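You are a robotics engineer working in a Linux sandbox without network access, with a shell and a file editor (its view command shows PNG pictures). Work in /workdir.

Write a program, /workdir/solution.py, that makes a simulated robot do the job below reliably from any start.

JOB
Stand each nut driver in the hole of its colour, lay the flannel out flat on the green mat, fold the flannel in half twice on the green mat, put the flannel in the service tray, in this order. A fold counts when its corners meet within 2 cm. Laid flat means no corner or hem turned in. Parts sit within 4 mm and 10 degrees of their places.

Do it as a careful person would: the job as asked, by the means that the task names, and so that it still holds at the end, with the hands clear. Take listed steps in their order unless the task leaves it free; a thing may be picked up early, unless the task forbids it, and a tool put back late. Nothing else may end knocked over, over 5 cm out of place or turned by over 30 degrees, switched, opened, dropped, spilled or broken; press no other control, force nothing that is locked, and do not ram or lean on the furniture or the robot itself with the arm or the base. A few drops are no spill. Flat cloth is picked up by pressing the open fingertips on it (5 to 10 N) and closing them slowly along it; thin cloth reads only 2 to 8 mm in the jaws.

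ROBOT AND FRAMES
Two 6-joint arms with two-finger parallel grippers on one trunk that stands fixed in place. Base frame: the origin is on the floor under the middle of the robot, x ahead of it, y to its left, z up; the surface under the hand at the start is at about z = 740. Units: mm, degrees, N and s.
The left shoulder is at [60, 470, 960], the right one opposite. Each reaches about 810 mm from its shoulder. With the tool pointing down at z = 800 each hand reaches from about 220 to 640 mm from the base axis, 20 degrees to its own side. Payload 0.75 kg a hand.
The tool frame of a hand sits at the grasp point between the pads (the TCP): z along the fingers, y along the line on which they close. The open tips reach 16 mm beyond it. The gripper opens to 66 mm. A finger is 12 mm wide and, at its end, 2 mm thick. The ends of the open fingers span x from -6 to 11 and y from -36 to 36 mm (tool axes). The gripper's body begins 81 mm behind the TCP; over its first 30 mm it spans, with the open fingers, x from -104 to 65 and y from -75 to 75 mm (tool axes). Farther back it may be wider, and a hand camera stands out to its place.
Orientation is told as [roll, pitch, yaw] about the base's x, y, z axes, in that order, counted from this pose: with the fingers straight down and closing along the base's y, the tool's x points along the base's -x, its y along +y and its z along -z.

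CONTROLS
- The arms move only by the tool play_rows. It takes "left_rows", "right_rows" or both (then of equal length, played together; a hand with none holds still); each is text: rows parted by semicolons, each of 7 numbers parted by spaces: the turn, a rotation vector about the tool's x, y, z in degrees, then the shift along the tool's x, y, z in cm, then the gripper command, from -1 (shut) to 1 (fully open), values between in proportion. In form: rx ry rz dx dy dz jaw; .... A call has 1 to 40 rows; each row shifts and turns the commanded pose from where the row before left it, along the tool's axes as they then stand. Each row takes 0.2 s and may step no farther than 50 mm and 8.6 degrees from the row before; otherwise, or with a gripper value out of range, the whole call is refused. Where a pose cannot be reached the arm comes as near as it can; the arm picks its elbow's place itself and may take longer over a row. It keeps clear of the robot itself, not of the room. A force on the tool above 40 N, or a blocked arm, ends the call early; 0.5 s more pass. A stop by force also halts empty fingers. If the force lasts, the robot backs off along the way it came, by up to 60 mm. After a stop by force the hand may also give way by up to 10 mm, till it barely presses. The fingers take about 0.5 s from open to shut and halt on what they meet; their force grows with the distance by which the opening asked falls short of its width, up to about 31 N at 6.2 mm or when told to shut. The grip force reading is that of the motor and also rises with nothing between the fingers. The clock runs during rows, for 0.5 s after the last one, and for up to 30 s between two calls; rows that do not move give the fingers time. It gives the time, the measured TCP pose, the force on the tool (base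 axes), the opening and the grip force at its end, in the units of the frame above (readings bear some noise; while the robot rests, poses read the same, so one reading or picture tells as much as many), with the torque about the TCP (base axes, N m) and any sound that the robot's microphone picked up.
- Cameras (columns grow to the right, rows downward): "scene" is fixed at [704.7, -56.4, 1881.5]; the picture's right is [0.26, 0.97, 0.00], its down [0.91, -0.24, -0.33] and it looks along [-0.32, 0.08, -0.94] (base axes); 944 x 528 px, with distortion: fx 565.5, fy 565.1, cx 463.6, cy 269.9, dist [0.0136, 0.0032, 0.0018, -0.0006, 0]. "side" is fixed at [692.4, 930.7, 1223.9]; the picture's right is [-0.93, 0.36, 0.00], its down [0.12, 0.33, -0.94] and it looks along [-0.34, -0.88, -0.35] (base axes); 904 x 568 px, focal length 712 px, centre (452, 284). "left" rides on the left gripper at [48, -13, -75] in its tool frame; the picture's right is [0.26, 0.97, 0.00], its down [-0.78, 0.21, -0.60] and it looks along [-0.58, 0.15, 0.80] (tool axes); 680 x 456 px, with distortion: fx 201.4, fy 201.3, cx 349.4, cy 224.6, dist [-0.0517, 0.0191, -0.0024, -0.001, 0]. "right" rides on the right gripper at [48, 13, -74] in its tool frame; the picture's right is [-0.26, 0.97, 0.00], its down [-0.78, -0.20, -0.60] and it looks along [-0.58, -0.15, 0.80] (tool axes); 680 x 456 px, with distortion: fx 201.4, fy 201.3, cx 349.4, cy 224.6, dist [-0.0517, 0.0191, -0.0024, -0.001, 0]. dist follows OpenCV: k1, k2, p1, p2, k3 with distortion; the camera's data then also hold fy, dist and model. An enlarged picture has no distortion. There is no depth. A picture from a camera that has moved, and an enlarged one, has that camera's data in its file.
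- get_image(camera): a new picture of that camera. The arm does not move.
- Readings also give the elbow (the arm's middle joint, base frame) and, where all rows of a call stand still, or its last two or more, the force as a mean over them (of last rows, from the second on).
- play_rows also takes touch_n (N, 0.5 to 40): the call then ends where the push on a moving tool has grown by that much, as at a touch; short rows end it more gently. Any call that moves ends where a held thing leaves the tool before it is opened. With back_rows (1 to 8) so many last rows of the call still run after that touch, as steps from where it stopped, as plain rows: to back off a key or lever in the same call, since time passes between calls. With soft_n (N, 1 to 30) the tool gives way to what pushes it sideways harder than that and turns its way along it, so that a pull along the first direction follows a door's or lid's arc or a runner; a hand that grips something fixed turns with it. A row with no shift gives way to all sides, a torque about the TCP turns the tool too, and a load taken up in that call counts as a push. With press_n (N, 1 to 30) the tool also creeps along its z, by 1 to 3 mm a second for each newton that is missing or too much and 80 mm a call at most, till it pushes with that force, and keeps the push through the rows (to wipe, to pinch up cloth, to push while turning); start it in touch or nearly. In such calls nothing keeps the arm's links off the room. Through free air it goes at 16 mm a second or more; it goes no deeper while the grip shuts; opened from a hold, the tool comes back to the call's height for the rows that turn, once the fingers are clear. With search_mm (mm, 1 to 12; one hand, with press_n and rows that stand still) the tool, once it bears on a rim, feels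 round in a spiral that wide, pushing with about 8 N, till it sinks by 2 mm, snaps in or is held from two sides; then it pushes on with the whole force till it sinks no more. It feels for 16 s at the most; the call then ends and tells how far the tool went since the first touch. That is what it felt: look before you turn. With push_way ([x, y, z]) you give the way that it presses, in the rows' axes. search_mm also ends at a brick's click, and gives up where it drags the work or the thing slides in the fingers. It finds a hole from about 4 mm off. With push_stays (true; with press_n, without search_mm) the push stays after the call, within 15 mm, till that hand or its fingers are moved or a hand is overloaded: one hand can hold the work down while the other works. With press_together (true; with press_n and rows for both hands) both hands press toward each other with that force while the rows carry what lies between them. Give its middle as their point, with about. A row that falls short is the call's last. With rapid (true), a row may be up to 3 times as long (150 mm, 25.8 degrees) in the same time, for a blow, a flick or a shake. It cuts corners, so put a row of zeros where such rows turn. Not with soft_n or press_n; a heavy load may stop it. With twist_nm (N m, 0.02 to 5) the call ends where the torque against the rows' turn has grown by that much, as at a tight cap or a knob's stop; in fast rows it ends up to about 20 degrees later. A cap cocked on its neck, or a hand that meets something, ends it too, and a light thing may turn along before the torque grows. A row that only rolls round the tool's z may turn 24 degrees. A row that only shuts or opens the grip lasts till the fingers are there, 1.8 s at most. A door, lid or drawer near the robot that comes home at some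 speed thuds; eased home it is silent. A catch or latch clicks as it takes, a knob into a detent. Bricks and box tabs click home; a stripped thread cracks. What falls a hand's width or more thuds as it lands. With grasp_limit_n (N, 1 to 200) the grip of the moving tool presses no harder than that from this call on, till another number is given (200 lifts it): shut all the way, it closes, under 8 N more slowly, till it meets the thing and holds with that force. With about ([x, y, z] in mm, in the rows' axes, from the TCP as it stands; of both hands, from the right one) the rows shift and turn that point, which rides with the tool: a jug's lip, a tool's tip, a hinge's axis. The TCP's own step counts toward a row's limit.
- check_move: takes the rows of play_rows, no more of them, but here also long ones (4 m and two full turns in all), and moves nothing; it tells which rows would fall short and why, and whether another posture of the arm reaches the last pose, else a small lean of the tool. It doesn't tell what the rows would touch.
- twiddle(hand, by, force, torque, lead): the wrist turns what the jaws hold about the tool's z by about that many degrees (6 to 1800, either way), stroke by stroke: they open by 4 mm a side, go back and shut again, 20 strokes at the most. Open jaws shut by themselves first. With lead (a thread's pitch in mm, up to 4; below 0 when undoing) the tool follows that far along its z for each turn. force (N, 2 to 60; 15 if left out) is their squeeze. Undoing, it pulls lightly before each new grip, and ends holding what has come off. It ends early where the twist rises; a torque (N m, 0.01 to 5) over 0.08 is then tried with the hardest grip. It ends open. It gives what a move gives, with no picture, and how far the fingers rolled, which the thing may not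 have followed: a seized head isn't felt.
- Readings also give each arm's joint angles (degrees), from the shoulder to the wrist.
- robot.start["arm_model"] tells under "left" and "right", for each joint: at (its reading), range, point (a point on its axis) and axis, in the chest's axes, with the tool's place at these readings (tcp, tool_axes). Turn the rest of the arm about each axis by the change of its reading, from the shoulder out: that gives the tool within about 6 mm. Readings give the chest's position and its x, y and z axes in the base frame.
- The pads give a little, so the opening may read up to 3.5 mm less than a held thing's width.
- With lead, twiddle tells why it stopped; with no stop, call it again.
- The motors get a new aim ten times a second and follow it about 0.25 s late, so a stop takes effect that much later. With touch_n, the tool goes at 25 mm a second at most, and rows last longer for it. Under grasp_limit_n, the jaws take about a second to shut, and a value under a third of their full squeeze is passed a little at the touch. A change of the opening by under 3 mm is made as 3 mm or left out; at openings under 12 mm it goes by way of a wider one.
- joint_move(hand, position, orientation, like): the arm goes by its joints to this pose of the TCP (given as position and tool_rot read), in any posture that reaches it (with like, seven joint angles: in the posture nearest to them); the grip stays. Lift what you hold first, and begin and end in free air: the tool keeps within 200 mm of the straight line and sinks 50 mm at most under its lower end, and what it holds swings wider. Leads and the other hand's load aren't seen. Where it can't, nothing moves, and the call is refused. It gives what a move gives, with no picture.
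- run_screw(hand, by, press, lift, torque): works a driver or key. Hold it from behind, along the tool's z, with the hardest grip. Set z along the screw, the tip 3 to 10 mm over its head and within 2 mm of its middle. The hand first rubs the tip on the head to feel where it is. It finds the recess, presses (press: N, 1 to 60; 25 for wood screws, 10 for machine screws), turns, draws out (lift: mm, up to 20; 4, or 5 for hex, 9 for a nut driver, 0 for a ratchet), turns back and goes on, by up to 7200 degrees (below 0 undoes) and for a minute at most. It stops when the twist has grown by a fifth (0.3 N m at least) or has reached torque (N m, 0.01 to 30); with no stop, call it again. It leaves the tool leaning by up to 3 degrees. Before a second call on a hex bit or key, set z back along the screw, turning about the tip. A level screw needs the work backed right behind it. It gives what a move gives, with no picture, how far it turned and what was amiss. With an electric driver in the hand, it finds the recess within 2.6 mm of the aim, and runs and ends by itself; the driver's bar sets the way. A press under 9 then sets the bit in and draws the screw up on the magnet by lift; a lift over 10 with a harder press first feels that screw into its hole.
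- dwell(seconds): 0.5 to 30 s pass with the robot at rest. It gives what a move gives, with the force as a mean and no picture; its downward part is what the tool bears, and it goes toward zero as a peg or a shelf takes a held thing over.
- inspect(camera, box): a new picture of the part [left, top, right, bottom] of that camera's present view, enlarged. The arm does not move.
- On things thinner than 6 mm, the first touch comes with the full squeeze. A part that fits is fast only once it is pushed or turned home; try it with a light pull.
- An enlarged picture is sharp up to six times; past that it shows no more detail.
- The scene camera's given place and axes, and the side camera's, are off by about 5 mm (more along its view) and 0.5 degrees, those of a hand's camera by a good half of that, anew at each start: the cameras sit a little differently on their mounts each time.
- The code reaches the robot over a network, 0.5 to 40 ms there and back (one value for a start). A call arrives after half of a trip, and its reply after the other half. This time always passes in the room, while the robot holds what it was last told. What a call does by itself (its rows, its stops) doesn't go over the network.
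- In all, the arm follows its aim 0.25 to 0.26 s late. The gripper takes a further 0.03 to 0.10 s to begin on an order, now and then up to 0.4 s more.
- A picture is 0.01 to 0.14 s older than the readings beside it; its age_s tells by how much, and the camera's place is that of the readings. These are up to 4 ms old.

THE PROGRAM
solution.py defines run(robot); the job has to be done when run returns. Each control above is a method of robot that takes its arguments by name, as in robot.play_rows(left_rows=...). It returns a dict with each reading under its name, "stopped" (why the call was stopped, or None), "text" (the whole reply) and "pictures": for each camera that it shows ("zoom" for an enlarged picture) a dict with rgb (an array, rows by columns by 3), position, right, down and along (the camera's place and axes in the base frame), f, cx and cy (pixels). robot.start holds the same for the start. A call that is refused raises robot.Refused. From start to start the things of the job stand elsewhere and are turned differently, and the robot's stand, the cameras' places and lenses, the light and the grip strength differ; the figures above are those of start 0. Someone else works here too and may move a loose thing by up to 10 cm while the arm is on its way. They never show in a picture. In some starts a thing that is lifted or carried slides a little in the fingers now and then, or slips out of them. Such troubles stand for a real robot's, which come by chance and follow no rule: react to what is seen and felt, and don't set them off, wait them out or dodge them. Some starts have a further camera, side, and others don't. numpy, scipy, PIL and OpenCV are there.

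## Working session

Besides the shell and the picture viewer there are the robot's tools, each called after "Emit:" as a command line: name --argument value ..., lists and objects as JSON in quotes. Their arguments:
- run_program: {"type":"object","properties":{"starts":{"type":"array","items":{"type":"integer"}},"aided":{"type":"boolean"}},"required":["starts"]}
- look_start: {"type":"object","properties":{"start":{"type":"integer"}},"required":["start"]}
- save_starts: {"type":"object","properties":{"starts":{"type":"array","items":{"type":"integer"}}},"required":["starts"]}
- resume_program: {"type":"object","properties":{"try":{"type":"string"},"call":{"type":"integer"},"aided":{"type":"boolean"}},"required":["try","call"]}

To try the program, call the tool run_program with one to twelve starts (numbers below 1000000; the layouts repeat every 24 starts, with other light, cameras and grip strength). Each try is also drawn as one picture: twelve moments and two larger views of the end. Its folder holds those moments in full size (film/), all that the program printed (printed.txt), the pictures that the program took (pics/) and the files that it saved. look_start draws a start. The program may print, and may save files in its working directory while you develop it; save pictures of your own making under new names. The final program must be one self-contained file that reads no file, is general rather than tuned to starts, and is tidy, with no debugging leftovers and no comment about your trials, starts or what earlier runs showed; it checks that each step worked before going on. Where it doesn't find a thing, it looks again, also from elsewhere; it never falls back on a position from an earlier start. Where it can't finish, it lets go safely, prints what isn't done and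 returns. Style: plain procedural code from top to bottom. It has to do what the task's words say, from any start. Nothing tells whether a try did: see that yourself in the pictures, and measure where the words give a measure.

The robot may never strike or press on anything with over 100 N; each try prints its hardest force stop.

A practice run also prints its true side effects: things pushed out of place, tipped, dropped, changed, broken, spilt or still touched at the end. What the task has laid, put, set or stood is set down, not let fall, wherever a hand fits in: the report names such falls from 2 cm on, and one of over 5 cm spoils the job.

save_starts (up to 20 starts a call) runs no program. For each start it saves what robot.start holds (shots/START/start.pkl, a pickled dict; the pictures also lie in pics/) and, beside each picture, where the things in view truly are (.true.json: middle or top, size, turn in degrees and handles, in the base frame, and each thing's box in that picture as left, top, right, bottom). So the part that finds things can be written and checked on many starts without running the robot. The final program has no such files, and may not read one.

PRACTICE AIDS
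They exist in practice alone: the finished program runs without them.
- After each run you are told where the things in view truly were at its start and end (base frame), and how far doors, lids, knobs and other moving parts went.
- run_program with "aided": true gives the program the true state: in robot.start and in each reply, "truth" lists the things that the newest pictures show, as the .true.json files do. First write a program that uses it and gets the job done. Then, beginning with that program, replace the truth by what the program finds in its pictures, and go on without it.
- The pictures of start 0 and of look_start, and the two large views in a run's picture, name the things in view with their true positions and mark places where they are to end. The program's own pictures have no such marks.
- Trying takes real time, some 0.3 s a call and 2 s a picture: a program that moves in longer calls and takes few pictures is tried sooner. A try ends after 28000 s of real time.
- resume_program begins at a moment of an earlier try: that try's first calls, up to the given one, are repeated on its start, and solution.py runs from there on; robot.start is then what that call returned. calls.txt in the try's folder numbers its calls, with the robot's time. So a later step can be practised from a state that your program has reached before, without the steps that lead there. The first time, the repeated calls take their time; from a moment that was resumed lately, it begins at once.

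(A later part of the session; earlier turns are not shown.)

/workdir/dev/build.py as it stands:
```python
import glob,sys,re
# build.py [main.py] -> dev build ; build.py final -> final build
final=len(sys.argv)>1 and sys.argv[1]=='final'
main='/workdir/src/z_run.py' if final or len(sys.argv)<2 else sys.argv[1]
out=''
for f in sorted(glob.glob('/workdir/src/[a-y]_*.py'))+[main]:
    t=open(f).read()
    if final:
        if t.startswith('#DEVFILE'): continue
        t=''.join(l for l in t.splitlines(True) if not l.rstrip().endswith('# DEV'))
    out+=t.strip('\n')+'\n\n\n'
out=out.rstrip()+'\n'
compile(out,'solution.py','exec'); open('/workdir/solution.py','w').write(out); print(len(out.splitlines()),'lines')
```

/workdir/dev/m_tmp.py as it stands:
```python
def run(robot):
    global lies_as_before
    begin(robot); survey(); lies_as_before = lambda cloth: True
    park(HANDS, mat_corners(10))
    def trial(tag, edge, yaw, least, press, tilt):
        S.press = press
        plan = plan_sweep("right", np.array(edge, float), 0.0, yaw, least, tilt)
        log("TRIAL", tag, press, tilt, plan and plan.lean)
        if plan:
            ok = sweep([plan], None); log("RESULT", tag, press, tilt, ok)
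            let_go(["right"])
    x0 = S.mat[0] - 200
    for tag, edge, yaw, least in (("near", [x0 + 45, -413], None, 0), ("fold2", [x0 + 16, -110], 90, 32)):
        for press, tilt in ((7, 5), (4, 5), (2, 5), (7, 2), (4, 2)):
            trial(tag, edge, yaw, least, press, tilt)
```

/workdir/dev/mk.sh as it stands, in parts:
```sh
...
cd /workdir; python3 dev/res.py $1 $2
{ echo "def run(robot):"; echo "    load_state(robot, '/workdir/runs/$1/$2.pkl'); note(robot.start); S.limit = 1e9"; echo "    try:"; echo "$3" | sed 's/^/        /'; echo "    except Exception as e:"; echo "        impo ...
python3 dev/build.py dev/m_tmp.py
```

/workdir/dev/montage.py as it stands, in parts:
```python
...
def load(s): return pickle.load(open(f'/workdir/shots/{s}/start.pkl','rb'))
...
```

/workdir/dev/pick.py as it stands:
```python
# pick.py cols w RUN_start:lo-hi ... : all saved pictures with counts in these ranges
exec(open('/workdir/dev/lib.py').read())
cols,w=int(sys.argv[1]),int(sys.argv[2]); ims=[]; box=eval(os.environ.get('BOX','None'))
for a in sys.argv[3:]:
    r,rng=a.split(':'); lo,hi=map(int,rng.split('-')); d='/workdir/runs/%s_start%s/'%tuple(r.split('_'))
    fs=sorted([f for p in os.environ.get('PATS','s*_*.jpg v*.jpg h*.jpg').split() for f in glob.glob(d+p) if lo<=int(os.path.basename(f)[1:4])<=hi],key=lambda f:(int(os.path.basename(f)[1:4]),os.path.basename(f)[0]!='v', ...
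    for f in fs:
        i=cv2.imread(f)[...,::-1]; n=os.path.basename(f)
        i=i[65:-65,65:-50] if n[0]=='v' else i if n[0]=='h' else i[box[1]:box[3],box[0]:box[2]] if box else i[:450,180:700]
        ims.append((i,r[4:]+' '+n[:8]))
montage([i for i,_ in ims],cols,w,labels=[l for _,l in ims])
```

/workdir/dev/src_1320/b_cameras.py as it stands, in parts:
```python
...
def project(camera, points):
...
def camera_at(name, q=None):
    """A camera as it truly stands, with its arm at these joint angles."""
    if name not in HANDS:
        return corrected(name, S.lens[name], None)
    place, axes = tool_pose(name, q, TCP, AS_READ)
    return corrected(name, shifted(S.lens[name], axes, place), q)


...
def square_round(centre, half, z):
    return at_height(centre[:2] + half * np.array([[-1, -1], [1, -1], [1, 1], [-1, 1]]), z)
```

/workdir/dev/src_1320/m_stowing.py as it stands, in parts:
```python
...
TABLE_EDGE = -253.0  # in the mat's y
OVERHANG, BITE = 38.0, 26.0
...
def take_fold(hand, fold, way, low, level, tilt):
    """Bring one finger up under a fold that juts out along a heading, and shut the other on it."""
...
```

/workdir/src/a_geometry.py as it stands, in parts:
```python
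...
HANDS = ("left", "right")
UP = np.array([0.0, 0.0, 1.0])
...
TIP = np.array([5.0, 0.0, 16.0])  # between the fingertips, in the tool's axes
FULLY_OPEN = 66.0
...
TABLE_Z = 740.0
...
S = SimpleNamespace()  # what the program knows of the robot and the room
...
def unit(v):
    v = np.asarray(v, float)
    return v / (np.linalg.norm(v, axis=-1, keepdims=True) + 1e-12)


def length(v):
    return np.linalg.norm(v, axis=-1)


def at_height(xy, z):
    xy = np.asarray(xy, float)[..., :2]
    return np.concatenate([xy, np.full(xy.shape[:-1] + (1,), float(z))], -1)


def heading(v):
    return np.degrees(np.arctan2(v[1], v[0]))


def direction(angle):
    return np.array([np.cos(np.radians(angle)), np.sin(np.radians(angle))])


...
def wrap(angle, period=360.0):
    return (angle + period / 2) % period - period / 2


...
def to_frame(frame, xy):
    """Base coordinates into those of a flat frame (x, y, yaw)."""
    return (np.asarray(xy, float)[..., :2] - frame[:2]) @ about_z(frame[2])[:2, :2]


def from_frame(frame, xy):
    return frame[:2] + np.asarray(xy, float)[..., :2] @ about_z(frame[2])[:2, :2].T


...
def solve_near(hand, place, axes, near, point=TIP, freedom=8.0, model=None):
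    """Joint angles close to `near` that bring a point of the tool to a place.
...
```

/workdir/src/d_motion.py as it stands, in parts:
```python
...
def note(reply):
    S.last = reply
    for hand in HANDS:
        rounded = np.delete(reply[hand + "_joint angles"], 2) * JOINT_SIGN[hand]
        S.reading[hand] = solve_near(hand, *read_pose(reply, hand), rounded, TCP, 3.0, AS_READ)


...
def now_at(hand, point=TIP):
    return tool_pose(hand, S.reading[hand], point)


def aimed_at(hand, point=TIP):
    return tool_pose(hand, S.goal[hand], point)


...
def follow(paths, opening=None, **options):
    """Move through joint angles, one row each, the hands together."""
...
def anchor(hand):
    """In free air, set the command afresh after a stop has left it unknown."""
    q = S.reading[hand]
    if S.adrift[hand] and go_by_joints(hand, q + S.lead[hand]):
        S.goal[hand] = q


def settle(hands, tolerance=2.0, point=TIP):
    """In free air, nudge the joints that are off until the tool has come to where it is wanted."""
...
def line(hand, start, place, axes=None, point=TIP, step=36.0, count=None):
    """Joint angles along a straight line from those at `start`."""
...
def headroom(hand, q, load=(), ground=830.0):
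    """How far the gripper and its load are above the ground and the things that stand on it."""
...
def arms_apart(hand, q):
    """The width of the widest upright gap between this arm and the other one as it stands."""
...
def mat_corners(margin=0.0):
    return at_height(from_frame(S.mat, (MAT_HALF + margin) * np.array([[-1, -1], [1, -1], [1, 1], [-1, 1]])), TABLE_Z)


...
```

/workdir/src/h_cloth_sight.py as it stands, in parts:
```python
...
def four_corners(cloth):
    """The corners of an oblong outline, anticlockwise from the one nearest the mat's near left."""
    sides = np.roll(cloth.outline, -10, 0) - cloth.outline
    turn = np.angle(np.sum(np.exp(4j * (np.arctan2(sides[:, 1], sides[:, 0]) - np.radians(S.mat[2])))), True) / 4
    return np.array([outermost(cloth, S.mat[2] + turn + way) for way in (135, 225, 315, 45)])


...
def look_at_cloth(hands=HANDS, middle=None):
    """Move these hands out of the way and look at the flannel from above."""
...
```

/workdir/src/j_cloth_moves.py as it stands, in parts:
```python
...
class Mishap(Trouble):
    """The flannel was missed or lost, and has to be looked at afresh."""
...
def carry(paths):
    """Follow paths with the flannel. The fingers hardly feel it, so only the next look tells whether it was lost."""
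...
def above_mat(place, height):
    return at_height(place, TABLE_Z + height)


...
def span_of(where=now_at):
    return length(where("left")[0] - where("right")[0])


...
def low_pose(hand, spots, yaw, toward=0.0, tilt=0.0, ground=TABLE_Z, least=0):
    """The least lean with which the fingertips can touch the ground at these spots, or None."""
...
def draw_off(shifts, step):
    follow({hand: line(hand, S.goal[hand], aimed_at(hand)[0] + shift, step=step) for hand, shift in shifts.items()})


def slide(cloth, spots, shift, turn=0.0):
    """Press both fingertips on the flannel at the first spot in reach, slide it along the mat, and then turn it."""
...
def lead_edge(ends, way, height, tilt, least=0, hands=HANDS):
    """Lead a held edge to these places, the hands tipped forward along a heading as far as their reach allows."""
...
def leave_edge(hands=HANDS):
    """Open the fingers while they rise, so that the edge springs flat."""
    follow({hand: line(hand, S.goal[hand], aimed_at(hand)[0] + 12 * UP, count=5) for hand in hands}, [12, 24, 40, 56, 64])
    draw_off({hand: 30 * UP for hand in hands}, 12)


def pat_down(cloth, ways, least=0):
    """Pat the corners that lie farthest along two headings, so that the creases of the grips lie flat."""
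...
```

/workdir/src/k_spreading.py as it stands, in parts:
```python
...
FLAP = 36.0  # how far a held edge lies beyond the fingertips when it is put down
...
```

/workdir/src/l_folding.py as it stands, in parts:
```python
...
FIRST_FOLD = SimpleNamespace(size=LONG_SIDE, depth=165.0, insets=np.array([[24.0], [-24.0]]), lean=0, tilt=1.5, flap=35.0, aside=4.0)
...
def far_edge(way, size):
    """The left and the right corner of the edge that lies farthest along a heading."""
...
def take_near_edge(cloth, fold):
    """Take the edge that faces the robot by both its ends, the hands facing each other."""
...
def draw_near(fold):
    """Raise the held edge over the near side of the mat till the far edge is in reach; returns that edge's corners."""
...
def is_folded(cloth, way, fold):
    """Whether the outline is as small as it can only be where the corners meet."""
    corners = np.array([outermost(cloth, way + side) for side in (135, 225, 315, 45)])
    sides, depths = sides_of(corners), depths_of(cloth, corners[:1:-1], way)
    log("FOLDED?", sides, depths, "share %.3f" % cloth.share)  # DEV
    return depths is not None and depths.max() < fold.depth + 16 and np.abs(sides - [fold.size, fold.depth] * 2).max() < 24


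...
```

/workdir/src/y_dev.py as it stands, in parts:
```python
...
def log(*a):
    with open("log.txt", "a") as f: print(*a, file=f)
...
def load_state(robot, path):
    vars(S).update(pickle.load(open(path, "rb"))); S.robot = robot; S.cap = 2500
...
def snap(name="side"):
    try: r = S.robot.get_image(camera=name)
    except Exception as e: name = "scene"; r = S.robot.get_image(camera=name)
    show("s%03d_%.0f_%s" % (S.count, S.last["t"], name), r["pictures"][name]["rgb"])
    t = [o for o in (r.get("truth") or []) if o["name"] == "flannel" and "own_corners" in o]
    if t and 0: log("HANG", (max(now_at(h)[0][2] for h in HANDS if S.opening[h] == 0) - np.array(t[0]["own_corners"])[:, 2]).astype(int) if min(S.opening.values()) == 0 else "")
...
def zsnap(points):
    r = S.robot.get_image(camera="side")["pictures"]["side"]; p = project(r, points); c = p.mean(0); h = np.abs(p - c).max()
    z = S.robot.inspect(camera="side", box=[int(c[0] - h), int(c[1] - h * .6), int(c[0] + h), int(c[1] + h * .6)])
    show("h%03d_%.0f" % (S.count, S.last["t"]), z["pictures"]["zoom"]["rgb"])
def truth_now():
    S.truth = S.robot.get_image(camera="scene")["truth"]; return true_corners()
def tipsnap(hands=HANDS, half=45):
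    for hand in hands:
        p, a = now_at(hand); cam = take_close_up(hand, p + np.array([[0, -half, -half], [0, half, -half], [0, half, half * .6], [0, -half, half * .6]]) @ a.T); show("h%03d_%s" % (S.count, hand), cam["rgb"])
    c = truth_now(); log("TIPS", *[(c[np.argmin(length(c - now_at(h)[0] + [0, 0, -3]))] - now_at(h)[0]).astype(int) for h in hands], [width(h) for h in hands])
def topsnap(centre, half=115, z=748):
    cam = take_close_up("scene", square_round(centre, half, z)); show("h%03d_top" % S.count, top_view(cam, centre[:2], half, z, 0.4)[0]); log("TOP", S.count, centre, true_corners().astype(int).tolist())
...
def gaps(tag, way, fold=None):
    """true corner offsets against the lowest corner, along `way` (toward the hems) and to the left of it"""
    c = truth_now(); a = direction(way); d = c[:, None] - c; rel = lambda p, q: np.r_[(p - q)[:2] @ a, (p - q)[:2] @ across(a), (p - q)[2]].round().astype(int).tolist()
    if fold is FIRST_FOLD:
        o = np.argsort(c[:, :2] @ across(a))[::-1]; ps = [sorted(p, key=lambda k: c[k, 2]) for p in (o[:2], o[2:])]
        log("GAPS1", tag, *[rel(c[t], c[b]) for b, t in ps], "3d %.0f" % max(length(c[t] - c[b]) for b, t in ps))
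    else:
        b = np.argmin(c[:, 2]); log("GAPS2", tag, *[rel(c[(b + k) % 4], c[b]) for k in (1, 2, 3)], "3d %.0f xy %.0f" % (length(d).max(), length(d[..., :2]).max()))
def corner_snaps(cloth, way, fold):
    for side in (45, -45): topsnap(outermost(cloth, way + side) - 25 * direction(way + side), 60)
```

```bash
cd /workdir; ls runs/093_start76 | tail -60 | tr '\n' ' '
```

```text
round119.pkl round121.pkl round43.pkl round75.pkl s074_433_side.jpg s101_537_side.jpg s102_546_side.jpg s112_612_side.jpg s113_620_side.jpg s115_666_side.jpg s118_740_side.jpg s120_796_side.jpg s161_1162_side.jpg s163_1186_side.jpg s165_1204_side.jpg s168_1232_side.jpg s169_1241_side.jpg s173_1258_side.jpg s177_1275_side.jpg s181_1292_side.jpg s185_1308_side.jpg solution.py turned.pkl v043.jpg v045.jpg v075.jpg v103.jpg v114.jpg v116.jpg v117.jpg v119.jpg v121.jpg v122.jpg v126.jpg v127.jpg v128.jpg v129.jpg v130.jpg v131.jpg v132.jpg v136.jpg v140.jpg v144.jpg v148.jpg v152.jpg v153.jpg v154.jpg v155.jpg v156.jpg v157.jpg v158.jpg v161.jpg v163.jpg v165.jpg v169.jpg v173.jpg v177.jpg v181.jpg v185.jpg v189.jpg 
```

```bash
cd /workdir; PATS='h*.jpg v*.jpg s*_*.jpg' BOX='(300,150,904,568)' python3 dev/pick.py 4 480 093_76:165-173
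```

```text
(no output)
```

View /workdir/dev/v.jpg

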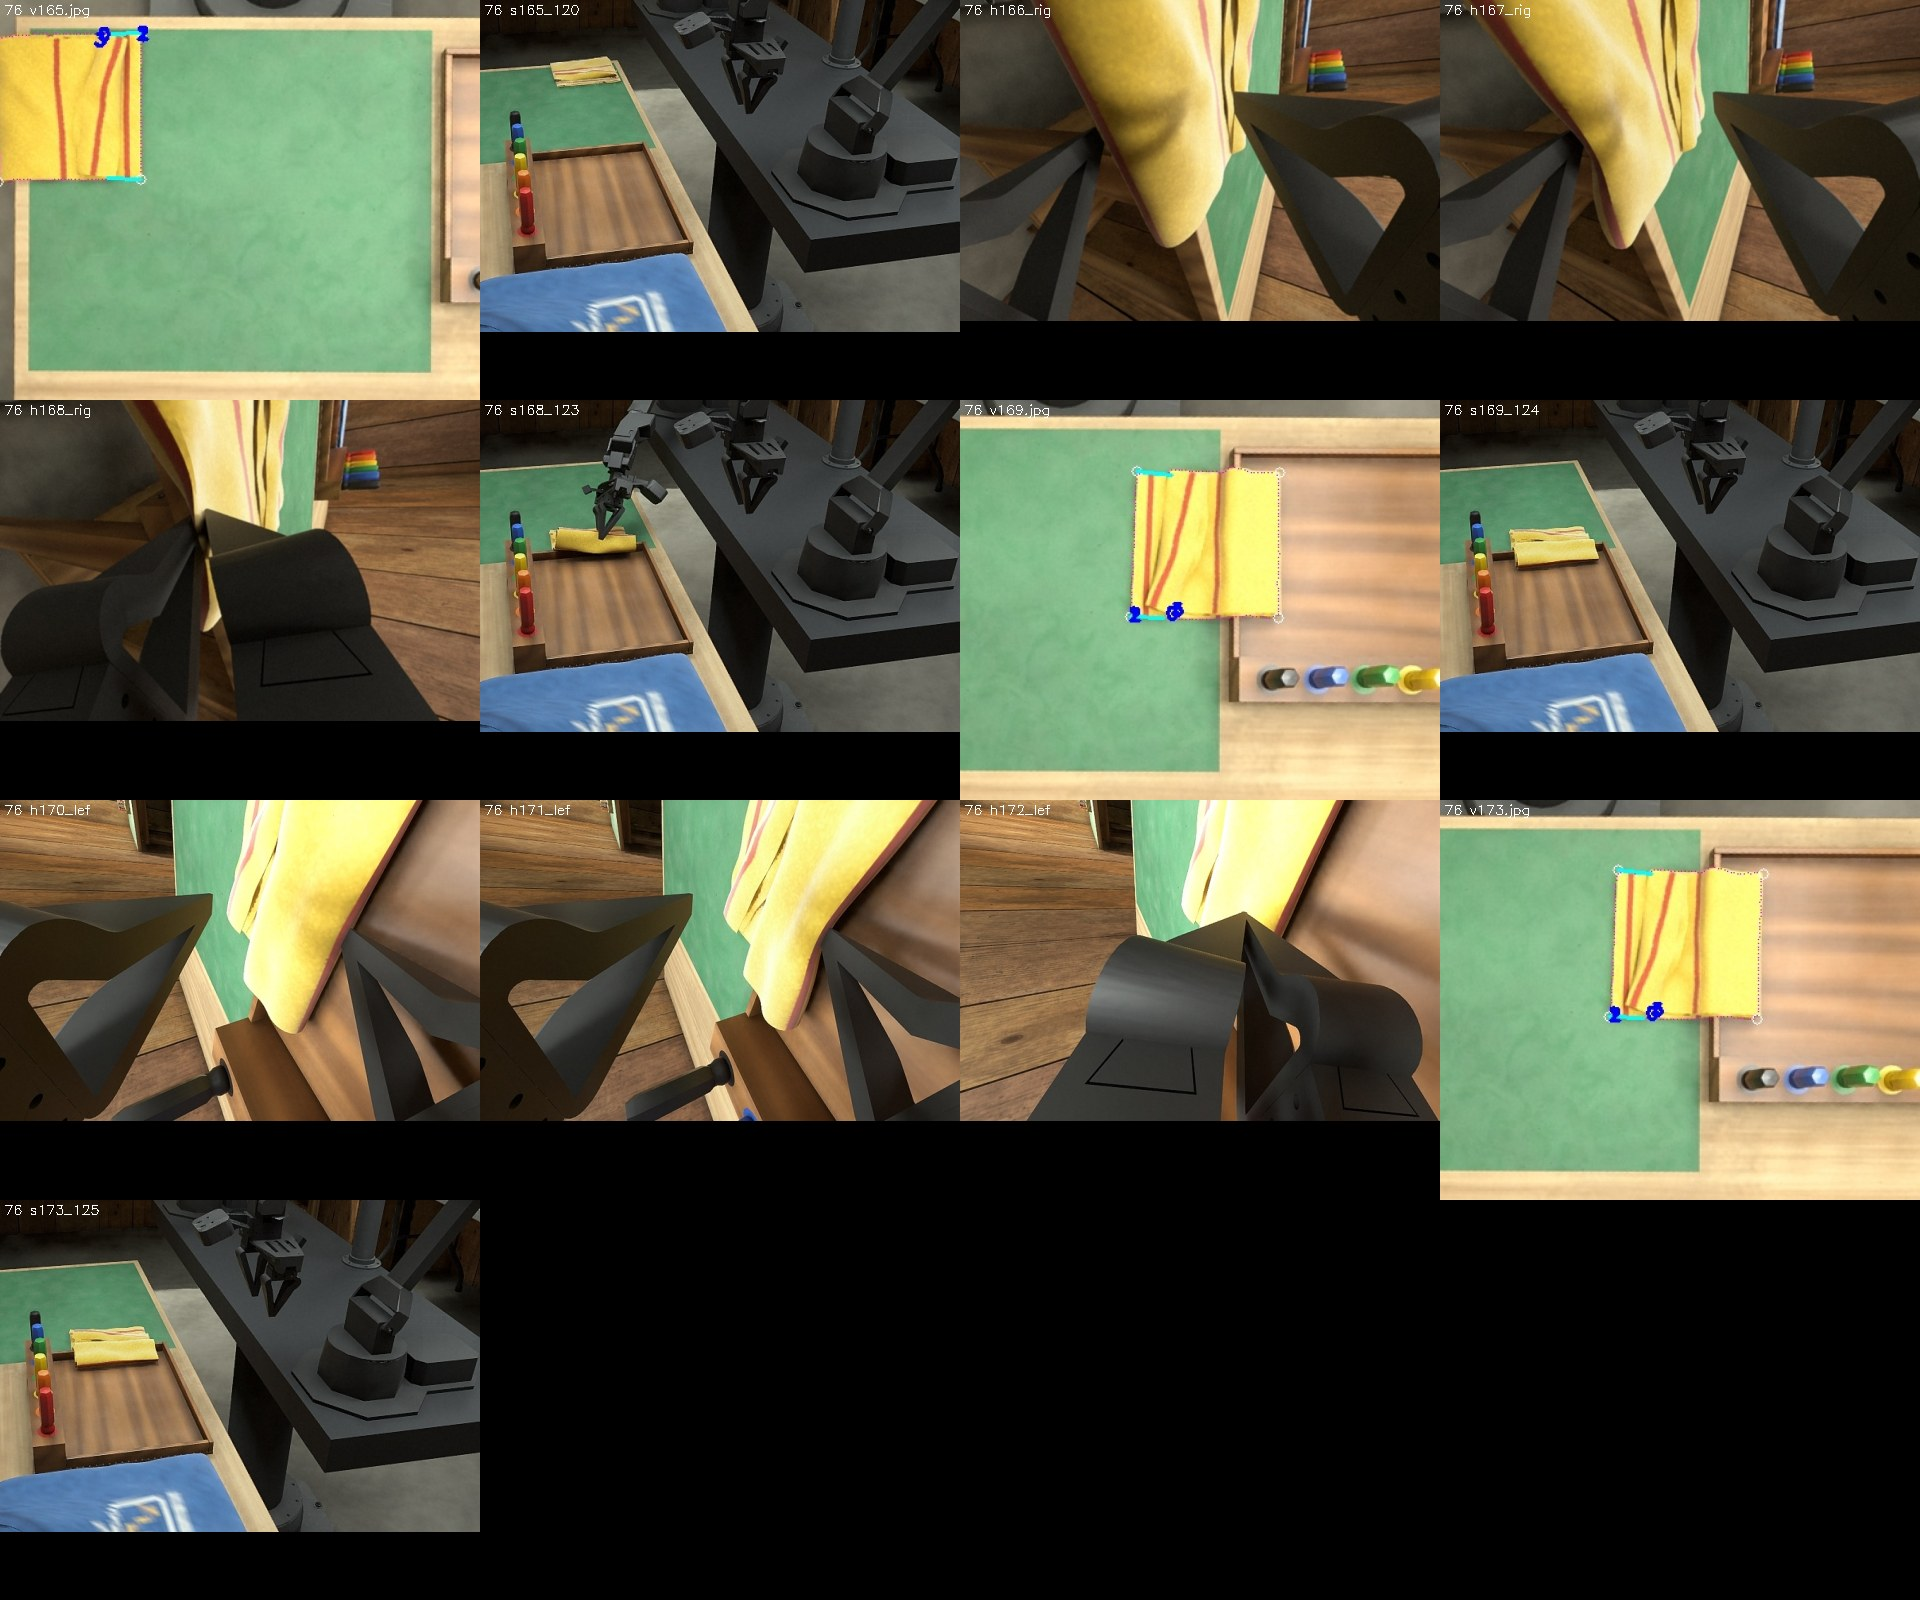

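```bash
cd /workdir; cat dev/res.py; for d in runs/0[3-9]*; do g=$(grep -a "^STATE \(flat\|fold1\|lowered\)" $d/log.txt 2>/dev/null | head -3 | awk '{printf "%s@%d ", $2, $4}'); [ -n "$g" ] && echo "$d $g"; done | tail -40
```

```text
#!/usr/bin/env python3
# res.py RUN STATE -> call number
import sys,re,pickle
run,st=sys.argv[1:3]
t=[l.split()[-1] for l in open(f'/workdir/runs/{run}/log.txt') if l.startswith('STATE '+st+' ')][-1]
print(t,[l.split()[0] for l in open(f'/workdir/runs/{run}/calls.txt') if re.match(r'\d+ '+re.escape(t)+' s',l)])
runs/033_start3 fold1@457 
runs/034_start3 fold1@458 
runs/035_start3 fold1@451 
runs/048_start3 flat@492 fold1@538 
runs/053_start1 flat@309 fold1@358 
runs/053_start5 flat@204 fold1@253 
runs/073_start1 fold1@367 
runs/079_start1 fold1@365 
runs/090_start29 fold1@638 
runs/091_start48 flat@741 fold1@810 
runs/093_start72 flat@669 fold1@746 
runs/093_start73 flat@682 fold1@755 
runs/093_start74 flat@638 fold1@719 
runs/093_start76 flat@848 fold1@922 
runs/093_start77 flat@777 fold1@855 
runs/093_start78 flat@691 fold1@778 
runs/093_start82 flat@530 flat@535 flat@541 
runs/093_start86 flat@521 fold1@589 
runs/093_start90 flat@775 fold1@858 flat@1151 
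```

```bash
cd /workdir; for s in 72 73 75 76 77 78 79 82 86 90 92; do echo "== $s"; grep -a "^GAPS1 \(lowered\|released\|patted\)\|^STATE flat\|^ROLL" runs/093_start$s/log.txt | head -12 | tr '\n' ';' | sed 's/GAPS1 //g' | cut -c1-420; echo; done; grep -n "" runs/093_start76/calls.txt | tail -3
```

```text
== 72
STATE flat t 669.9;ROLL [152.5 179.8] [35. 35.];ROLL [149.5 173.4] [35. 19.];ROLL [147.1 171.2] [35.  4.];lowered [37, -7, 6] [-29, -2, 10] 3d 39;released [51, -4, 15] [36, 6, 2] 3d 53;patted [62, -2, 6] [-52, -3, 1] 3d 63;

== 73
STATE flat t 682.4;ROLL [165.9 164.4] [35. 35.];lowered [-50, -17, 0] [-41, -9, 19] 3d 53;released [-3, -5, 10] [-9, -8, 12] 3d 17;patted [-1, -5, 9] [-5, -8, 5] 3d 11;ROLL [201.5 198.3] [33. 33.];ROLL [201.1 198.5] [17.7 23.5];ROLL [190.5 185.4] [ 4.  13.7];

== 75

== 76
STATE flat t 848.8;ROLL [166.6 165.8] [35. 35.];lowered [-32, -7, 10] [-37, -1, 9] 3d 38;released [43, 2, 5] [-28, -2, 14] 3d 43;patted [2, -2, 4] [-1, -1, 2] 3d 5;ROLL [187.8 190.3] [33. 33.];

== 77
STATE flat t 777.4;ROLL [168.3 162.7] [35. 35.];ROLL [168.5 161.4] [29. 35.];ROLL [168.4 161.2] [22.7 35. ];lowered [-33, -15, 11] [-39, -12, 20] 3d 45;released [3, -8, 18] [9, -3, 15] 3d 20;patted [7, -11, 12] [14, -3, 7] 3d 18;ROLL [197.2 200. ] [33. 33.];ROLL [198.2 199.7] [25.5 20.4];ROLL [195.1 197.5] [16.1  8.2];

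== 78
STATE flat t 691.0;ROLL [153.3 169.4] [35. 35.];ROLL [152.7 169.5] [35. 27.];ROLL [151.1 169.3] [35.  18.9];lowered [-36, 2, 13] [-17, -5, 13] 3d 38;released [-27, 4, 5] [-33, -3, 5] 3d 34;patted [-32, 6, 6] [-44, -1, 2] 3d 44;

== 79

== 82
STATE flat t 530.4;STATE flat t 535.9;STATE flat t 541.3;STATE flat t 546.7;STATE flat t 552.1;STATE flat t 557.4;

== 86
STATE flat t 521.9;ROLL [165.1 165.1] [35. 35.];lowered [-42, -7, 9] [-34, 7, 22] 3d 44;released [-3, -4, 9] [-10, 6, 19] 3d 22;patted [1, -4, 4] [-4, 1, 11] 3d 12;

== 90
STATE flat t 775.3;ROLL [161.5 168.2] [35. 35.];ROLL [161.7 168.2] [35.  29.2];ROLL [161.5 168.2] [35.  23.5];lowered [35, 5, 12] [-39, 3, 20] 3d 44;released [-8, 4, 6] [1, -2, 13] 3d 13;patted [-1, 3, 1] [3, -1, 7] 3d 8;STATE flat t 1151.0;ROLL [159.9 170. ] [35. 35.];ROLL [159.1 170.1] [35. 26.];ROLL [155.8 170.5] [35.  16.7];lowered [-38, -14, 11] [-3, 21, 35] 3d 42;

== 92

855:855 1321.4 s play_rows
856:856 1325.2 s play_rows
857:857 1325.2 s inspect
```

```bash
cd /workdir; cp -r src dev/src_1440
cat > dev/x1.py <<'EOF'
def comb(corners, way, backs=(58.0,), inset=24.0, tilt=3.0):
    """Hold the top layer down with one finger, and stroke its corners out with the other."""
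    spots = corners + inset * np.array([[1], [-1]]) * direction(way - 90)
    openings = np.r_[0, 0, np.linspace(0, FULLY_OPEN, 8), FULLY_OPEN]
    for back in backs:
        starts = spots - back * direction(way)
        plans = [low_pose(hand, [start, start + FULLY_OPEN / 2 * direction(way)], way + turn, way, tilt)
                 for hand, start, turn in zip(HANDS, starts, (-90, 90))]
        plans = [plan for plan in plans if plan]
        log("comb", [(plan.hand, plan.lean) for plan in plans])
        def to(height, step, opening):
            count = max(len(line(p.hand, S.goal[p.hand], above_mat(p.spot, height), p.axes, step=step)) for p in plans)
            follow({p.hand: line(p.hand, S.goal[p.hand], above_mat(p.spot, height), p.axes, count=count) for p in plans}, opening)
        to(40, 20, 0.0)
        settle([plan.hand for plan in plans], 2.0)
        to(7, 8, 0.0)
        paths = {}
        for plan in plans:
            paths[plan.hand] = [line(plan.hand, S.goal[plan.hand], above_mat(plan.spot + opening / 2 * direction(way), 7 + opening / 2 * np.radians(tilt)))[-1] for opening in openings]
        follow(paths, openings, press_n=3.0, push_way=list(unit(sum(plan.axes.T @ -UP for plan in plans))))
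        gaps("combing", way, FIRST_FOLD); tipsnap(half=60)
        draw_off({hand: 38 * UP for hand in paths}, 12)
        for hand in paths:
            anchor(hand)
        gaps("combed", way, FIRST_FOLD)


def fold1(cloth, fold=FIRST_FOLD):
    take_near_edge(cloth, fold)
    span, corners = span_of(aimed_at), draw_near(fold)
    def lead(short, height, tilt):
        way = heading(corners[1] - corners[0]) + 90
        ends = corners.mean(0) + (fold.aside + np.array([[-span], [span]]) / 2) * direction(way - 90)
        lead_edge(ends - (FLAP + short) * direction(way), way, height, tilt)
        return way
    for short, height in ((fold.depth - 30, fold.depth - 22), (90, 110)):
        corners = far_edge(lead(short, height, 0), fold.size)
    lead(42, 66, 10); lead(10, 30, 20); settle(HANDS, 2.5)
    way = lead(0, 19, 20)
    gaps("lowered", way, fold)
    leave_edge()
    gaps("released", way, fold)
    comb(corners, way)
    cloth = look_at_cloth(); corner_snaps(cloth, way, fold)
    pat_down(cloth, (way + 45, way - 45))
    cloth = look_at_cloth(); gaps("patted", way, fold); corner_snaps(cloth, way, fold); is_folded(cloth, way, fold)
    return cloth


def strip_end(strip):
    corners = four_corners(strip)
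    return corners[1:3], heading(corners[1] + corners[2] - corners[0] - corners[3])


def to_edge(strip):
    for _ in range(4):
        corners, way = strip_end(strip)
        goal = from_frame(S.mat, [max(-105, 325 - S.mat[0]), TABLE_EDGE - OVERHANG])
        shift = goal - corners.mean(0)
        log("strip end", to_frame(S.mat, corners), way); gaps("slid", S.mat[2], FIRST_FOLD)
        if abs(shift @ direction(S.mat[2] + 90)) < 7:
            break
        slide(strip, corners.mean(0) - np.arange(max(85, shift @ direction(way) + 85), 300, 10)[:, None] * direction(way), shift, wrap(S.mat[2] - 90 - way))
        strip = look_at_cloth()
    return strip


def lead_end(place, way, height, tilt, step=14):
    """Lead the right hand to a place, its fingertips tipped along a heading as far as its reach allows."""
    options = (low_pose("right", [place], way - 90, way, more, TABLE_Z + height + 6) for more in range(int(tilt), 70, 5))
    pose = next((pose for pose in options if pose and pose.lean == 0), None)
    log("lead end", to_frame(S.mat, place), height, tilt, pose and np.degrees(np.arcsin(pose.axes[:2, 2] @ direction(way))))
    carry({"right": line("right", S.goal["right"], above_mat(place, height), pose and pose.axes, step=step)})


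def true4(tag, way):
    c = truth_now(); o = np.argsort(c[:, :2] @ direction(way) - 3 * (c[:, 2] > TABLE_Z + 12) * 100); tip = now_at("right")[0]
    log("T4", tag, "tip", np.r_[to_frame(S.mat, tip), tip[2] - TABLE_Z].round().astype(int).tolist(), [np.r_[to_frame(S.mat, p), p[2] - TABLE_Z].round().astype(int).tolist() for p in c])


def watch():
    """left hand looks along x at the strip"""
    pass


def fold2(strip, inset=82.0, course=((300, 50, 20), (262, 62, -20), (200, 58, -40), (120, 46, -40), (50, 36, -35)), drag=120.0, last=(20, -35), flap=26.0):
    corners, way = strip_end(strip)
    grip = corners[1] + inset * unit(corners[0] - corners[1])
    if not take_fold("right", grip, way, -30, 0, 62):
        raise Mishap("missed")
    way += 180
    true4("held", way)
    lead_end(grip + BITE * direction(way), way, 18, 62)
    lead_end(grip + (BITE - drag) * direction(way), way, 22, 60)
    true4("dragged", way)
    corners = far_edge(way, 165)
    for short, height, tilt in course:
        way = heading(corners[1] - corners[0]) + 90
        end = corners[1] + inset * unit(corners[0] - corners[1]) - flap * direction(way)
        lead_end(end - short * direction(way), way, height, tilt)
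        true4("short %d" % short, way); zsnap(square_round(now_at("right")[0], 130, TABLE_Z + 30)); topsnap(now_at("right")[0][:2], 150)
        if short >= 100:
            corners = far_edge(way, 165)
    lead_end(end, way, *last)
    settle(["right"], 2.0)
    true4("lowered", way); tipsnap(["right"], 70)
    place, axes = aimed_at("right")
    toe = lambda opening: TIP + [0, -np.sign(axes[2, 1]) * opening / 2, 0]
    openings, path = [10, 20, 30, 40, 50, 60], [S.goal["right"]]
    for opening in openings:
        path.append(solve_near("right", place + at_height(0.6 * opening * direction(way), 0), axes, path[-1], toe(opening)))
    follow({"right": path[1:]}, openings)
    draw_off({"right": 50 * UP}, 12)
    packet = look_at_cloth()
    true4("released", way); gaps("released", way); topsnap(packet.middle, 130); zsnap(square_round(packet.middle, 110, TABLE_Z))
    return packet
EOF
cat > dev/mx.sh <<'EOF'
#!/bin/bash
# mx.sh RUN STATE 'body' : resume main with dev/x1.py helpers
cd /workdir; python3 dev/res.py $1 $2
{ cat dev/x1.py; echo; echo "def run(robot):"; echo "    load_state(robot, '/workdir/runs/$1/$2.pkl'); note(robot.start); S.limit = 1e9"; echo "    try:"; echo "$3" | sed 's/^/        /'; echo "    except Exception as e:"; echo "        import traceback; log(traceback.format_exc()); print('EXC', repr(e)[:100])"; } > dev/m_tmp.py
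python3 dev/build.py dev/m_tmp.py
EOF
bash dev/mx.sh 053_start5 flat 'cloth = look_at_cloth(); strip = fold1(cloth); save_state("fold1"); strip = to_edge(strip); save_state("edge"); fold2(strip); save_state("fold2")'
python3 -c "
import pickle;s=pickle.load(open('/workdir/runs/053_start5/flat.pkl','rb'));print(list(s), s['mat'], s['standing'], s['last']['t'])"; cat dev/lib.py; grep -a -n "TRUTH\|flat?" runs/053_start5/log.txt | tail -12 | cut -c1-200; cat src/b_cameras.py | sed -n 60,115p
```

```text
204.7 ['125', '126']
2628 lines
['debug', 'size', 'model', 'mount', 'reading', 'holes', 'tray', 'standing', 'lying', 'last', 'goal', 'command', 'lead', 'lag', 'opening', 'adrift', 'lens', 'count', 'mat', 'limit', 'truth'] [ 5.38004166e+02 -1.82920498e+02 -4.69486204e-01] {'yellow', 'green', 'blue', 'black', 'red', 'orange'} 204.7
import glob, json, sys
import os; os.path.exists("/workdir/dev/v.jpg") and os.remove("/workdir/dev/v.jpg")
for f in sorted(glob.glob('/workdir/src/[a-y]_*.py')): exec(compile(open(f).read(), f, 'exec'))
np.set_printoptions(precision=1, suppress=True, linewidth=200)
def read_pose0(r,h): return np.array(r[h+'_position'],float), Rotation.from_euler('xyz',r[h+'_tool_rot'],degrees=True).as_matrix()@FINGERS_DOWN
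def blank(st):
    S.offset={h:np.zeros(6) for h in HANDS}; S.mount={n:np.zeros(6) for n in HANDS+('scene',)}
    S.scene_place=st['pictures']['scene']['position']; S.tray=None; S.work_centre=np.array([450.,0]); S.holes={}
    S.lens_place={}
    for h in HANDS:
        p,R=read_pose0(st,h); S.lens_place[h]=R.T@(st['pictures'][h]['position']-p)
def truth_of(s):
    tj=json.load(open(f'/workdir/shots/{s}/pics/000_scene.true.json'))['things']
    T=np.array([o for o in tj if o['name']=='service tray' and 'centre' in o][0]['centre']); return T,np.array([T[0]+27,T[1]-410,740.])
def blank(st):
    class R: start=st
    begin(R)

def load_pic(f):
    d=pickle.load(open(f,'rb')); d['camera']['rgb']=np.ascontiguousarray(cv2.imdecode(d['camera']['rgb'],1)[...,::-1])
    S.tray=d['tray']; S.mat=d['mat']; S.holes=d['holes']; return SimpleNamespace(**d)
def montage(ims,cols,w,out='/workdir/dev/v.jpg',labels=None):
    ims=[cv2.resize(np.clip(i,0,255).astype(np.uint8)[...,::-1].copy(),(w,int(i.shape[0]*w/i.shape[1])),interpolation=cv2.INTER_AREA) for i in ims]
    for i,l in zip(ims,labels or []): cv2.putText(i,str(l),(4,14),0,.45,(255,255,255),1)
    h=max(i.shape[0] for i in ims); ims=[np.vstack([i,np.zeros((h-i.shape[0],w,3),np.uint8)]) for i in ims]
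    while len(ims)%cols: ims.append(np.zeros((h,w,3),np.uint8))
    cv2.imwrite(out,np.vstack([np.hstack(ims[i:i+cols]) for i in range(0,len(ims),cols)]),[cv2.IMWRITE_JPEG_QUALITY,88])
97:TRUTH [[691, -3, 741], [607, -356, 741], [425, -393, 741], [418, -1, 741]] {'top_z': 773.0, 'lies_open': 0.7}
100:flat? [  1.1 151.8   1.1  63.3] dent 7.6 [ 0.  10.   2.7  9.6] share 0.698 off -21
116:TRUTH [[692, -2, 741], [606, -355, 741], [424, -392, 741], [440, -3, 743]] {'top_z': 773.0, 'lies_open': 0.7}
144:TRUTH [[679, 49, 741], [692, -344, 741], [369, -361, 753], [369, 24, 741]] {'top_z': 756.0, 'lies_open': 0.96}
147:flat? [ 1.3  7.3 -1.6 11.3] dent 9.5 [8.4 9.2 9.9 9. ] share 0.976 off -8
161:TRUTH [[668, 60, 741], [690, -334, 741], [365, -358, 751], [382, 24, 752]] {'top_z': 769.0, 'lies_open': 0.97}
180:TRUTH [[493, 57, 741], [542, -330, 741], [318, -387, 903], [313, 22, 900]] {'top_z': 917.0, 'lies_open': 0.64}
185:TRUTH [[503, 62, 741], [532, -328, 741], [432, -351, 842], [385, 47, 843]] {'top_z': 860.0, 'lies_open': 0.52}
197:TRUTH [[522, 64, 741], [530, -326, 741], [529, -332, 745], [519, 57, 758]] {'top_z': 758.0, 'lies_open': 0.51}
215:TRUTH [[525, -35, 741], [542, -420, 741], [530, -404, 798], [523, -45, 758]] {'top_z': 798.0, 'lies_open': 0.5}
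233:TRUTH [[522, -29, 741], [590, -263, 744], [533, -48, 752], [526, -36, 748]] {'top_z': 775.0, 'lies_open': 0.35}
236:TRUTH fold2 [[522, -29, 741], [590, -263, 744], [533, -48, 752], [526, -36, 748]] 3d 244 xy 244 [775.0]

def shifted(camera, rotation, shift):
    moved = dict(camera, position=rotation @ camera["position"] + shift)
    for key in ("right", "down", "along"):
        moved[key] = rotation @ camera[key]
    return moved


def camera_error(name, reading, model, mount):
    """The rigid motion from a camera's given pose to its true one."""
    if name not in HANDS:
        rotation, given = turned(mount[3:]), S.lens[name]["position"]
        return rotation, given + mount[:3] - rotation @ given
    given, given_axes = tool_pose(name, reading, S.lens[name]["position"], AS_READ)
    place, axes = tool_pose(name, reading, S.lens[name]["position"] + mount[:3], model)
    rotation = axes @ turned(mount[3:]) @ given_axes.T
    return rotation, place - rotation @ given


def corrected(name, picture, reading):
    return shifted(picture, *camera_error(name, reading, S.model.get(name), S.mount[name]))


def camera_at(name, q=None):
    """A camera as it truly stands, with its arm at these joint angles."""
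    if name not in HANDS:
        return corrected(name, S.lens[name], None)
    place, axes = tool_pose(name, q, TCP, AS_READ)
    return corrected(name, shifted(S.lens[name], axes, place), q)


def take_picture(name):
    picture = S.robot.get_image(camera=name)["pictures"][name]
    record(name, corrected(name, picture, S.reading.get(name)))  # DEV
    return corrected(name, picture, S.reading.get(name))


def take_close_up(name, points):
    """An enlarged picture that holds these points, as far as the camera sees them."""
    camera = camera_at(name, S.reading.get(name))
    size = np.array(camera["rgb"].shape[1::-1], float)
    pixels = np.clip(project(camera, points), 0, size)
    low, high = pixels.min(0), pixels.max(0)
    half = np.maximum((high - low) / 2, size / 14)
    middle = np.clip((low + high) / 2, half, size - half)
    box = [int(round(v)) for v in np.r_[middle - half, middle + half]]
    reply = S.robot.inspect(camera=name, box=box)
    S.truth = reply.get("truth")  # DEV
    record(name + "z", corrected(name, reply["pictures"]["zoom"], S.reading.get(name)))  # DEV
    return corrected(name, reply["pictures"]["zoom"], S.reading.get(name))


def square_round(centre, half, z):
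    return at_height(centre[:2] + half * np.array([[-1, -1], [1, -1], [1, 1], [-1, 1]]), z)
```

```bash
cd /workdir; cat > dev/mock.py <<'EOF'
# kinematic mock: MOCK.cloth = corners (near-left, near-right, far-right, far-left) in mat frame
exec(open('/workdir/dev/lib.py').read())
os.makedirs('/tmp/mock', exist_ok=True); os.chdir('/tmp/mock')
MOCK = SimpleNamespace(cloth=None, verbose=False, stripes=[17, 107, 197, 287, 377], w=3.0, rows=0)
def mock_state(mat=None, path='/workdir/runs/093_start76/flat.pkl'):
    vars(S).update(pickle.load(open(path, 'rb'))); S.cap = 1e9; S.robot = None
    if mat is not None:
        d = np.r_[np.array(mat, float) - S.mat[:2], 0]; S.mat = S.mat + d; S.tray = S.tray + d
        S.holes = {k: v + d[:2] for k, v in S.holes.items()}
    MOCK.rows = 0
def log(*a):
    if MOCK.verbose: print(*a)
def play(commands, openings, **options):
    for hand, path in commands.items():
        qs = np.array([S.reading[hand]] + list(path)); jump = np.abs(np.diff(qs, axis=0)).max()
        low = min(headroom(hand, q, ground=TABLE_Z - 100) for q in qs[1:])
        if jump > 25 or qs[:, 2].min() < 28 or low < 0 or (qs < LIMITS[0] - .5).any() or (qs > LIMITS[1] + .5).any():
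            print("   !!", hand, sys._getframe(2).f_code.co_name, sys._getframe(3).f_code.co_name, "jump %.0f q3 %.0f room %.0f" % (jump, qs[:, 2].min(), low), qs[-1])
        S.reading[hand] = path[-1] - S.lead[hand]; S.opening[hand] = openings[hand][-1]; S.last[hand + "_width"] = max(S.opening[hand], MOCK.w); S.last[hand + "_grasp_force"] = 25
    MOCK.rows += len(path) + 2.5
    gap = arms_apart("left", S.reading["left"])
    if gap < 5: print("   !! arms apart %.0f" % gap, sys._getframe(2).f_code.co_name)
    return None
def go_by_joints(hand, q): S.adrift[hand] = False; return True
def take_close_up(name, points):
    cam = dict(camera_at("scene")); k = 2
    cam = dict(cam, f=cam["f"] * k, cx=cam["cx"] * k, cy=cam["cy"] * k); cam.pop("dist", None); cam.pop("fy", None); cam.pop("model", None)
    im = np.full((528 * k, 944 * k, 3), 90, np.uint8); px = lambda p, z=TABLE_Z + 3: (project(cam, at_height(p, z)) * 16).astype(np.int32)
    cv2.fillPoly(im, [px(mat_corners()[:, :2])], (110, 175, 120), shift=4)
    c = from_frame(S.mat, np.array(MOCK.cloth, float)); cv2.fillPoly(im, [px(c)], (240, 205, 50), shift=4)
    u = unit(c[1] - c[0])
    for s in MOCK.stripes:
        if s < length(c[1] - c[0]): cv2.fillPoly(im, [px(np.array([c[0] + (s - 3) * u, c[0] + (s + 3) * u, c[3] + (s + 3) * u, c[3] + (s - 3) * u]))], (200, 70, 50), shift=4)
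    cam["rgb"] = im; return cam
for n in "describe gaps tipsnap snap topsnap zsnap corner_snaps save_state true4 record".split(): globals()[n] = lambda *a, **k: None
def rect(x0, y0, dx, dy, turn=0):
    return np.array([x0, y0]) + from_frame(np.array([0, 0, turn]), np.array([[0, 0], [0, -dy], [dx, -dy], [dx, 0]], float))
LAYOUTS = {0: (440, -128), 1: (490, -178), 2: (440, -328), 3: (490, -78), 5: (540, -178), 6: (440, -228), 7: (590, -178), 10: (490, -378), 14: (390, 22), 18: (490, -278), 20: (440, -278)}
EOF
grep -n "LIMIT\|RANGE" src/a_geometry.py | head; sed -n 95,193p src/a_geometry.py
```

```text
    """Fingers down and closing across the yaw, their tips leaning toward the yaw."""
    return about_z(yaw) @ about_y(-lean) @ FINGERS_DOWN


def to_frame(frame, xy):
    """Base coordinates into those of a flat frame (x, y, yaw)."""
    return (np.asarray(xy, float)[..., :2] - frame[:2]) @ about_z(frame[2])[:2, :2]


def from_frame(frame, xy):
    return frame[:2] + np.asarray(xy, float)[..., :2] @ about_z(frame[2])[:2, :2].T


def within(frame, box, xy, margin=0.0):
    local = to_frame(frame, xy)
    return np.all((local > np.subtract(box[0], margin)) & (local < np.add(box[1], margin)), -1)


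# ---------------------------------------------------------------- kinematics
# An arm's model holds six offsets of its joints, the shift of its base and the base's tilt.
# Without one, the fitted model is meant; AS_READ gives the pose that the robot reports.

AS_READ = np.zeros(11)
TCP = np.zeros(3)


def arm_chain(hand, q, model=None):
    """The tool's pose, with the axes of the six joints and a point on each."""
    model = S.model[hand] if model is None else model
    q, shoulder = q + model[:6], SHOULDER[hand] + model[6:9]
    waist = turned([model[9], model[10], 0]) @ about_z(q[0])
    fore = waist @ about_y(q[1] + q[2])
    roll = fore @ about_z(q[3])
    axes = roll @ about_y(q[4]) @ about_z(q[5])
    elbow = shoulder + waist @ about_y(q[1]) @ UPPER_ARM
    wrist = elbow + FOREARM * fore[:, 2]
    spins = np.array([waist[:, 2], waist[:, 1], waist[:, 1], fore[:, 2], roll[:, 1], axes[:, 2]])
    return wrist + WRIST * axes[:, 2], axes, spins, np.array([shoulder, shoulder, elbow, wrist, wrist, wrist])


def tool_pose(hand, q, point=TCP, model=None):
    position, axes = arm_chain(hand, q, model)[:2]
    return position + axes @ point, axes


def solve_near(hand, place, axes, near, point=TIP, freedom=8.0, model=None):
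    """Joint angles close to `near` that bring a point of the tool to a place.

    The orientation gives way at the joints' ends and where the wrist is straight.
    """
    low, high = (JOINT_LOW, JOINT_HIGH) if model is None else (JOINT_LOW - 30, JOINT_HIGH + 30)
    q = np.clip(near, low, high)
    for _ in range(25):
        position, now, spins, points = arm_chain(hand, q, model)
        position = position + now @ point
        slope = np.vstack([np.radians(np.cross(spins, position - points).T) * 8, spins.T, np.eye(6) / freedom])
        error = np.r_[(place - position) * 8, turn_of(axes @ now.T), (near - q) / freedom]
        step = np.linalg.lstsq(slope, error, rcond=None)[0]
        stuck = ((q >= high) & (step > 0)) | ((q <= low) & (step < 0))
        if stuck.any():
            step = np.linalg.lstsq(slope * ~stuck, error, rcond=None)[0]
        size = np.abs(step).max()
        q = np.clip(q + step * min(1.0, 12.0 / (size + 1e-9)), low, high)
        if size < 0.01:
            break
    return q


def postures(hand, place, axes, point=TIP, margin=0.0):
    """All joint angles within the joints' ranges that give exactly this pose."""
    model = S.model[hand]
    level = turned([-model[9], -model[10], 0])
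    wrist = level @ (place - axes @ (point + WRIST * UP) - SHOULDER[hand] - model[6:9])
    upper = length(UPPER_ARM)
    cosine = (wrist @ wrist - upper ** 2 - FOREARM ** 2) / (2 * upper * FOREARM)
    if abs(cosine) > 1:
        return []
    bend, crank = np.degrees(np.arccos(cosine)), heading(UPPER_ARM[[2, 0]])
    q1, q3 = heading(wrist), bend + crank
    q2 = heading([wrist[2], length(wrist[:2])]) - heading([upper, 0] + FOREARM * direction(bend)) - crank
    rest = (about_z(q1) @ about_y(q2 + q3)).T @ level @ axes
    q4, q6 = heading(rest[:2, 2]), heading([-rest[2, 0], rest[2, 1]])
    q5 = np.degrees(np.arccos(np.clip(rest[2, 2], -1, 1)))
    found = wrap(np.array([[q1, q2, q3, q4, q5, q6], [q1, q2, q3, q4 + 180, -q5, q6 + 180]]) - model[:6])
    return [q for q in found if np.all((q > JOINT_LOW + margin) & (q < JOINT_HIGH - margin))]


def other_hand(hand):
    return HANDS[1 - HANDS.index(hand)]


def bearing(hand, place):
    return heading(np.asarray(place)[:2] - SHOULDER[hand][:2])


def distance_from(hand, place):
    return length(np.asarray(place)[..., :2] - SHOULDER[hand][:2])
```

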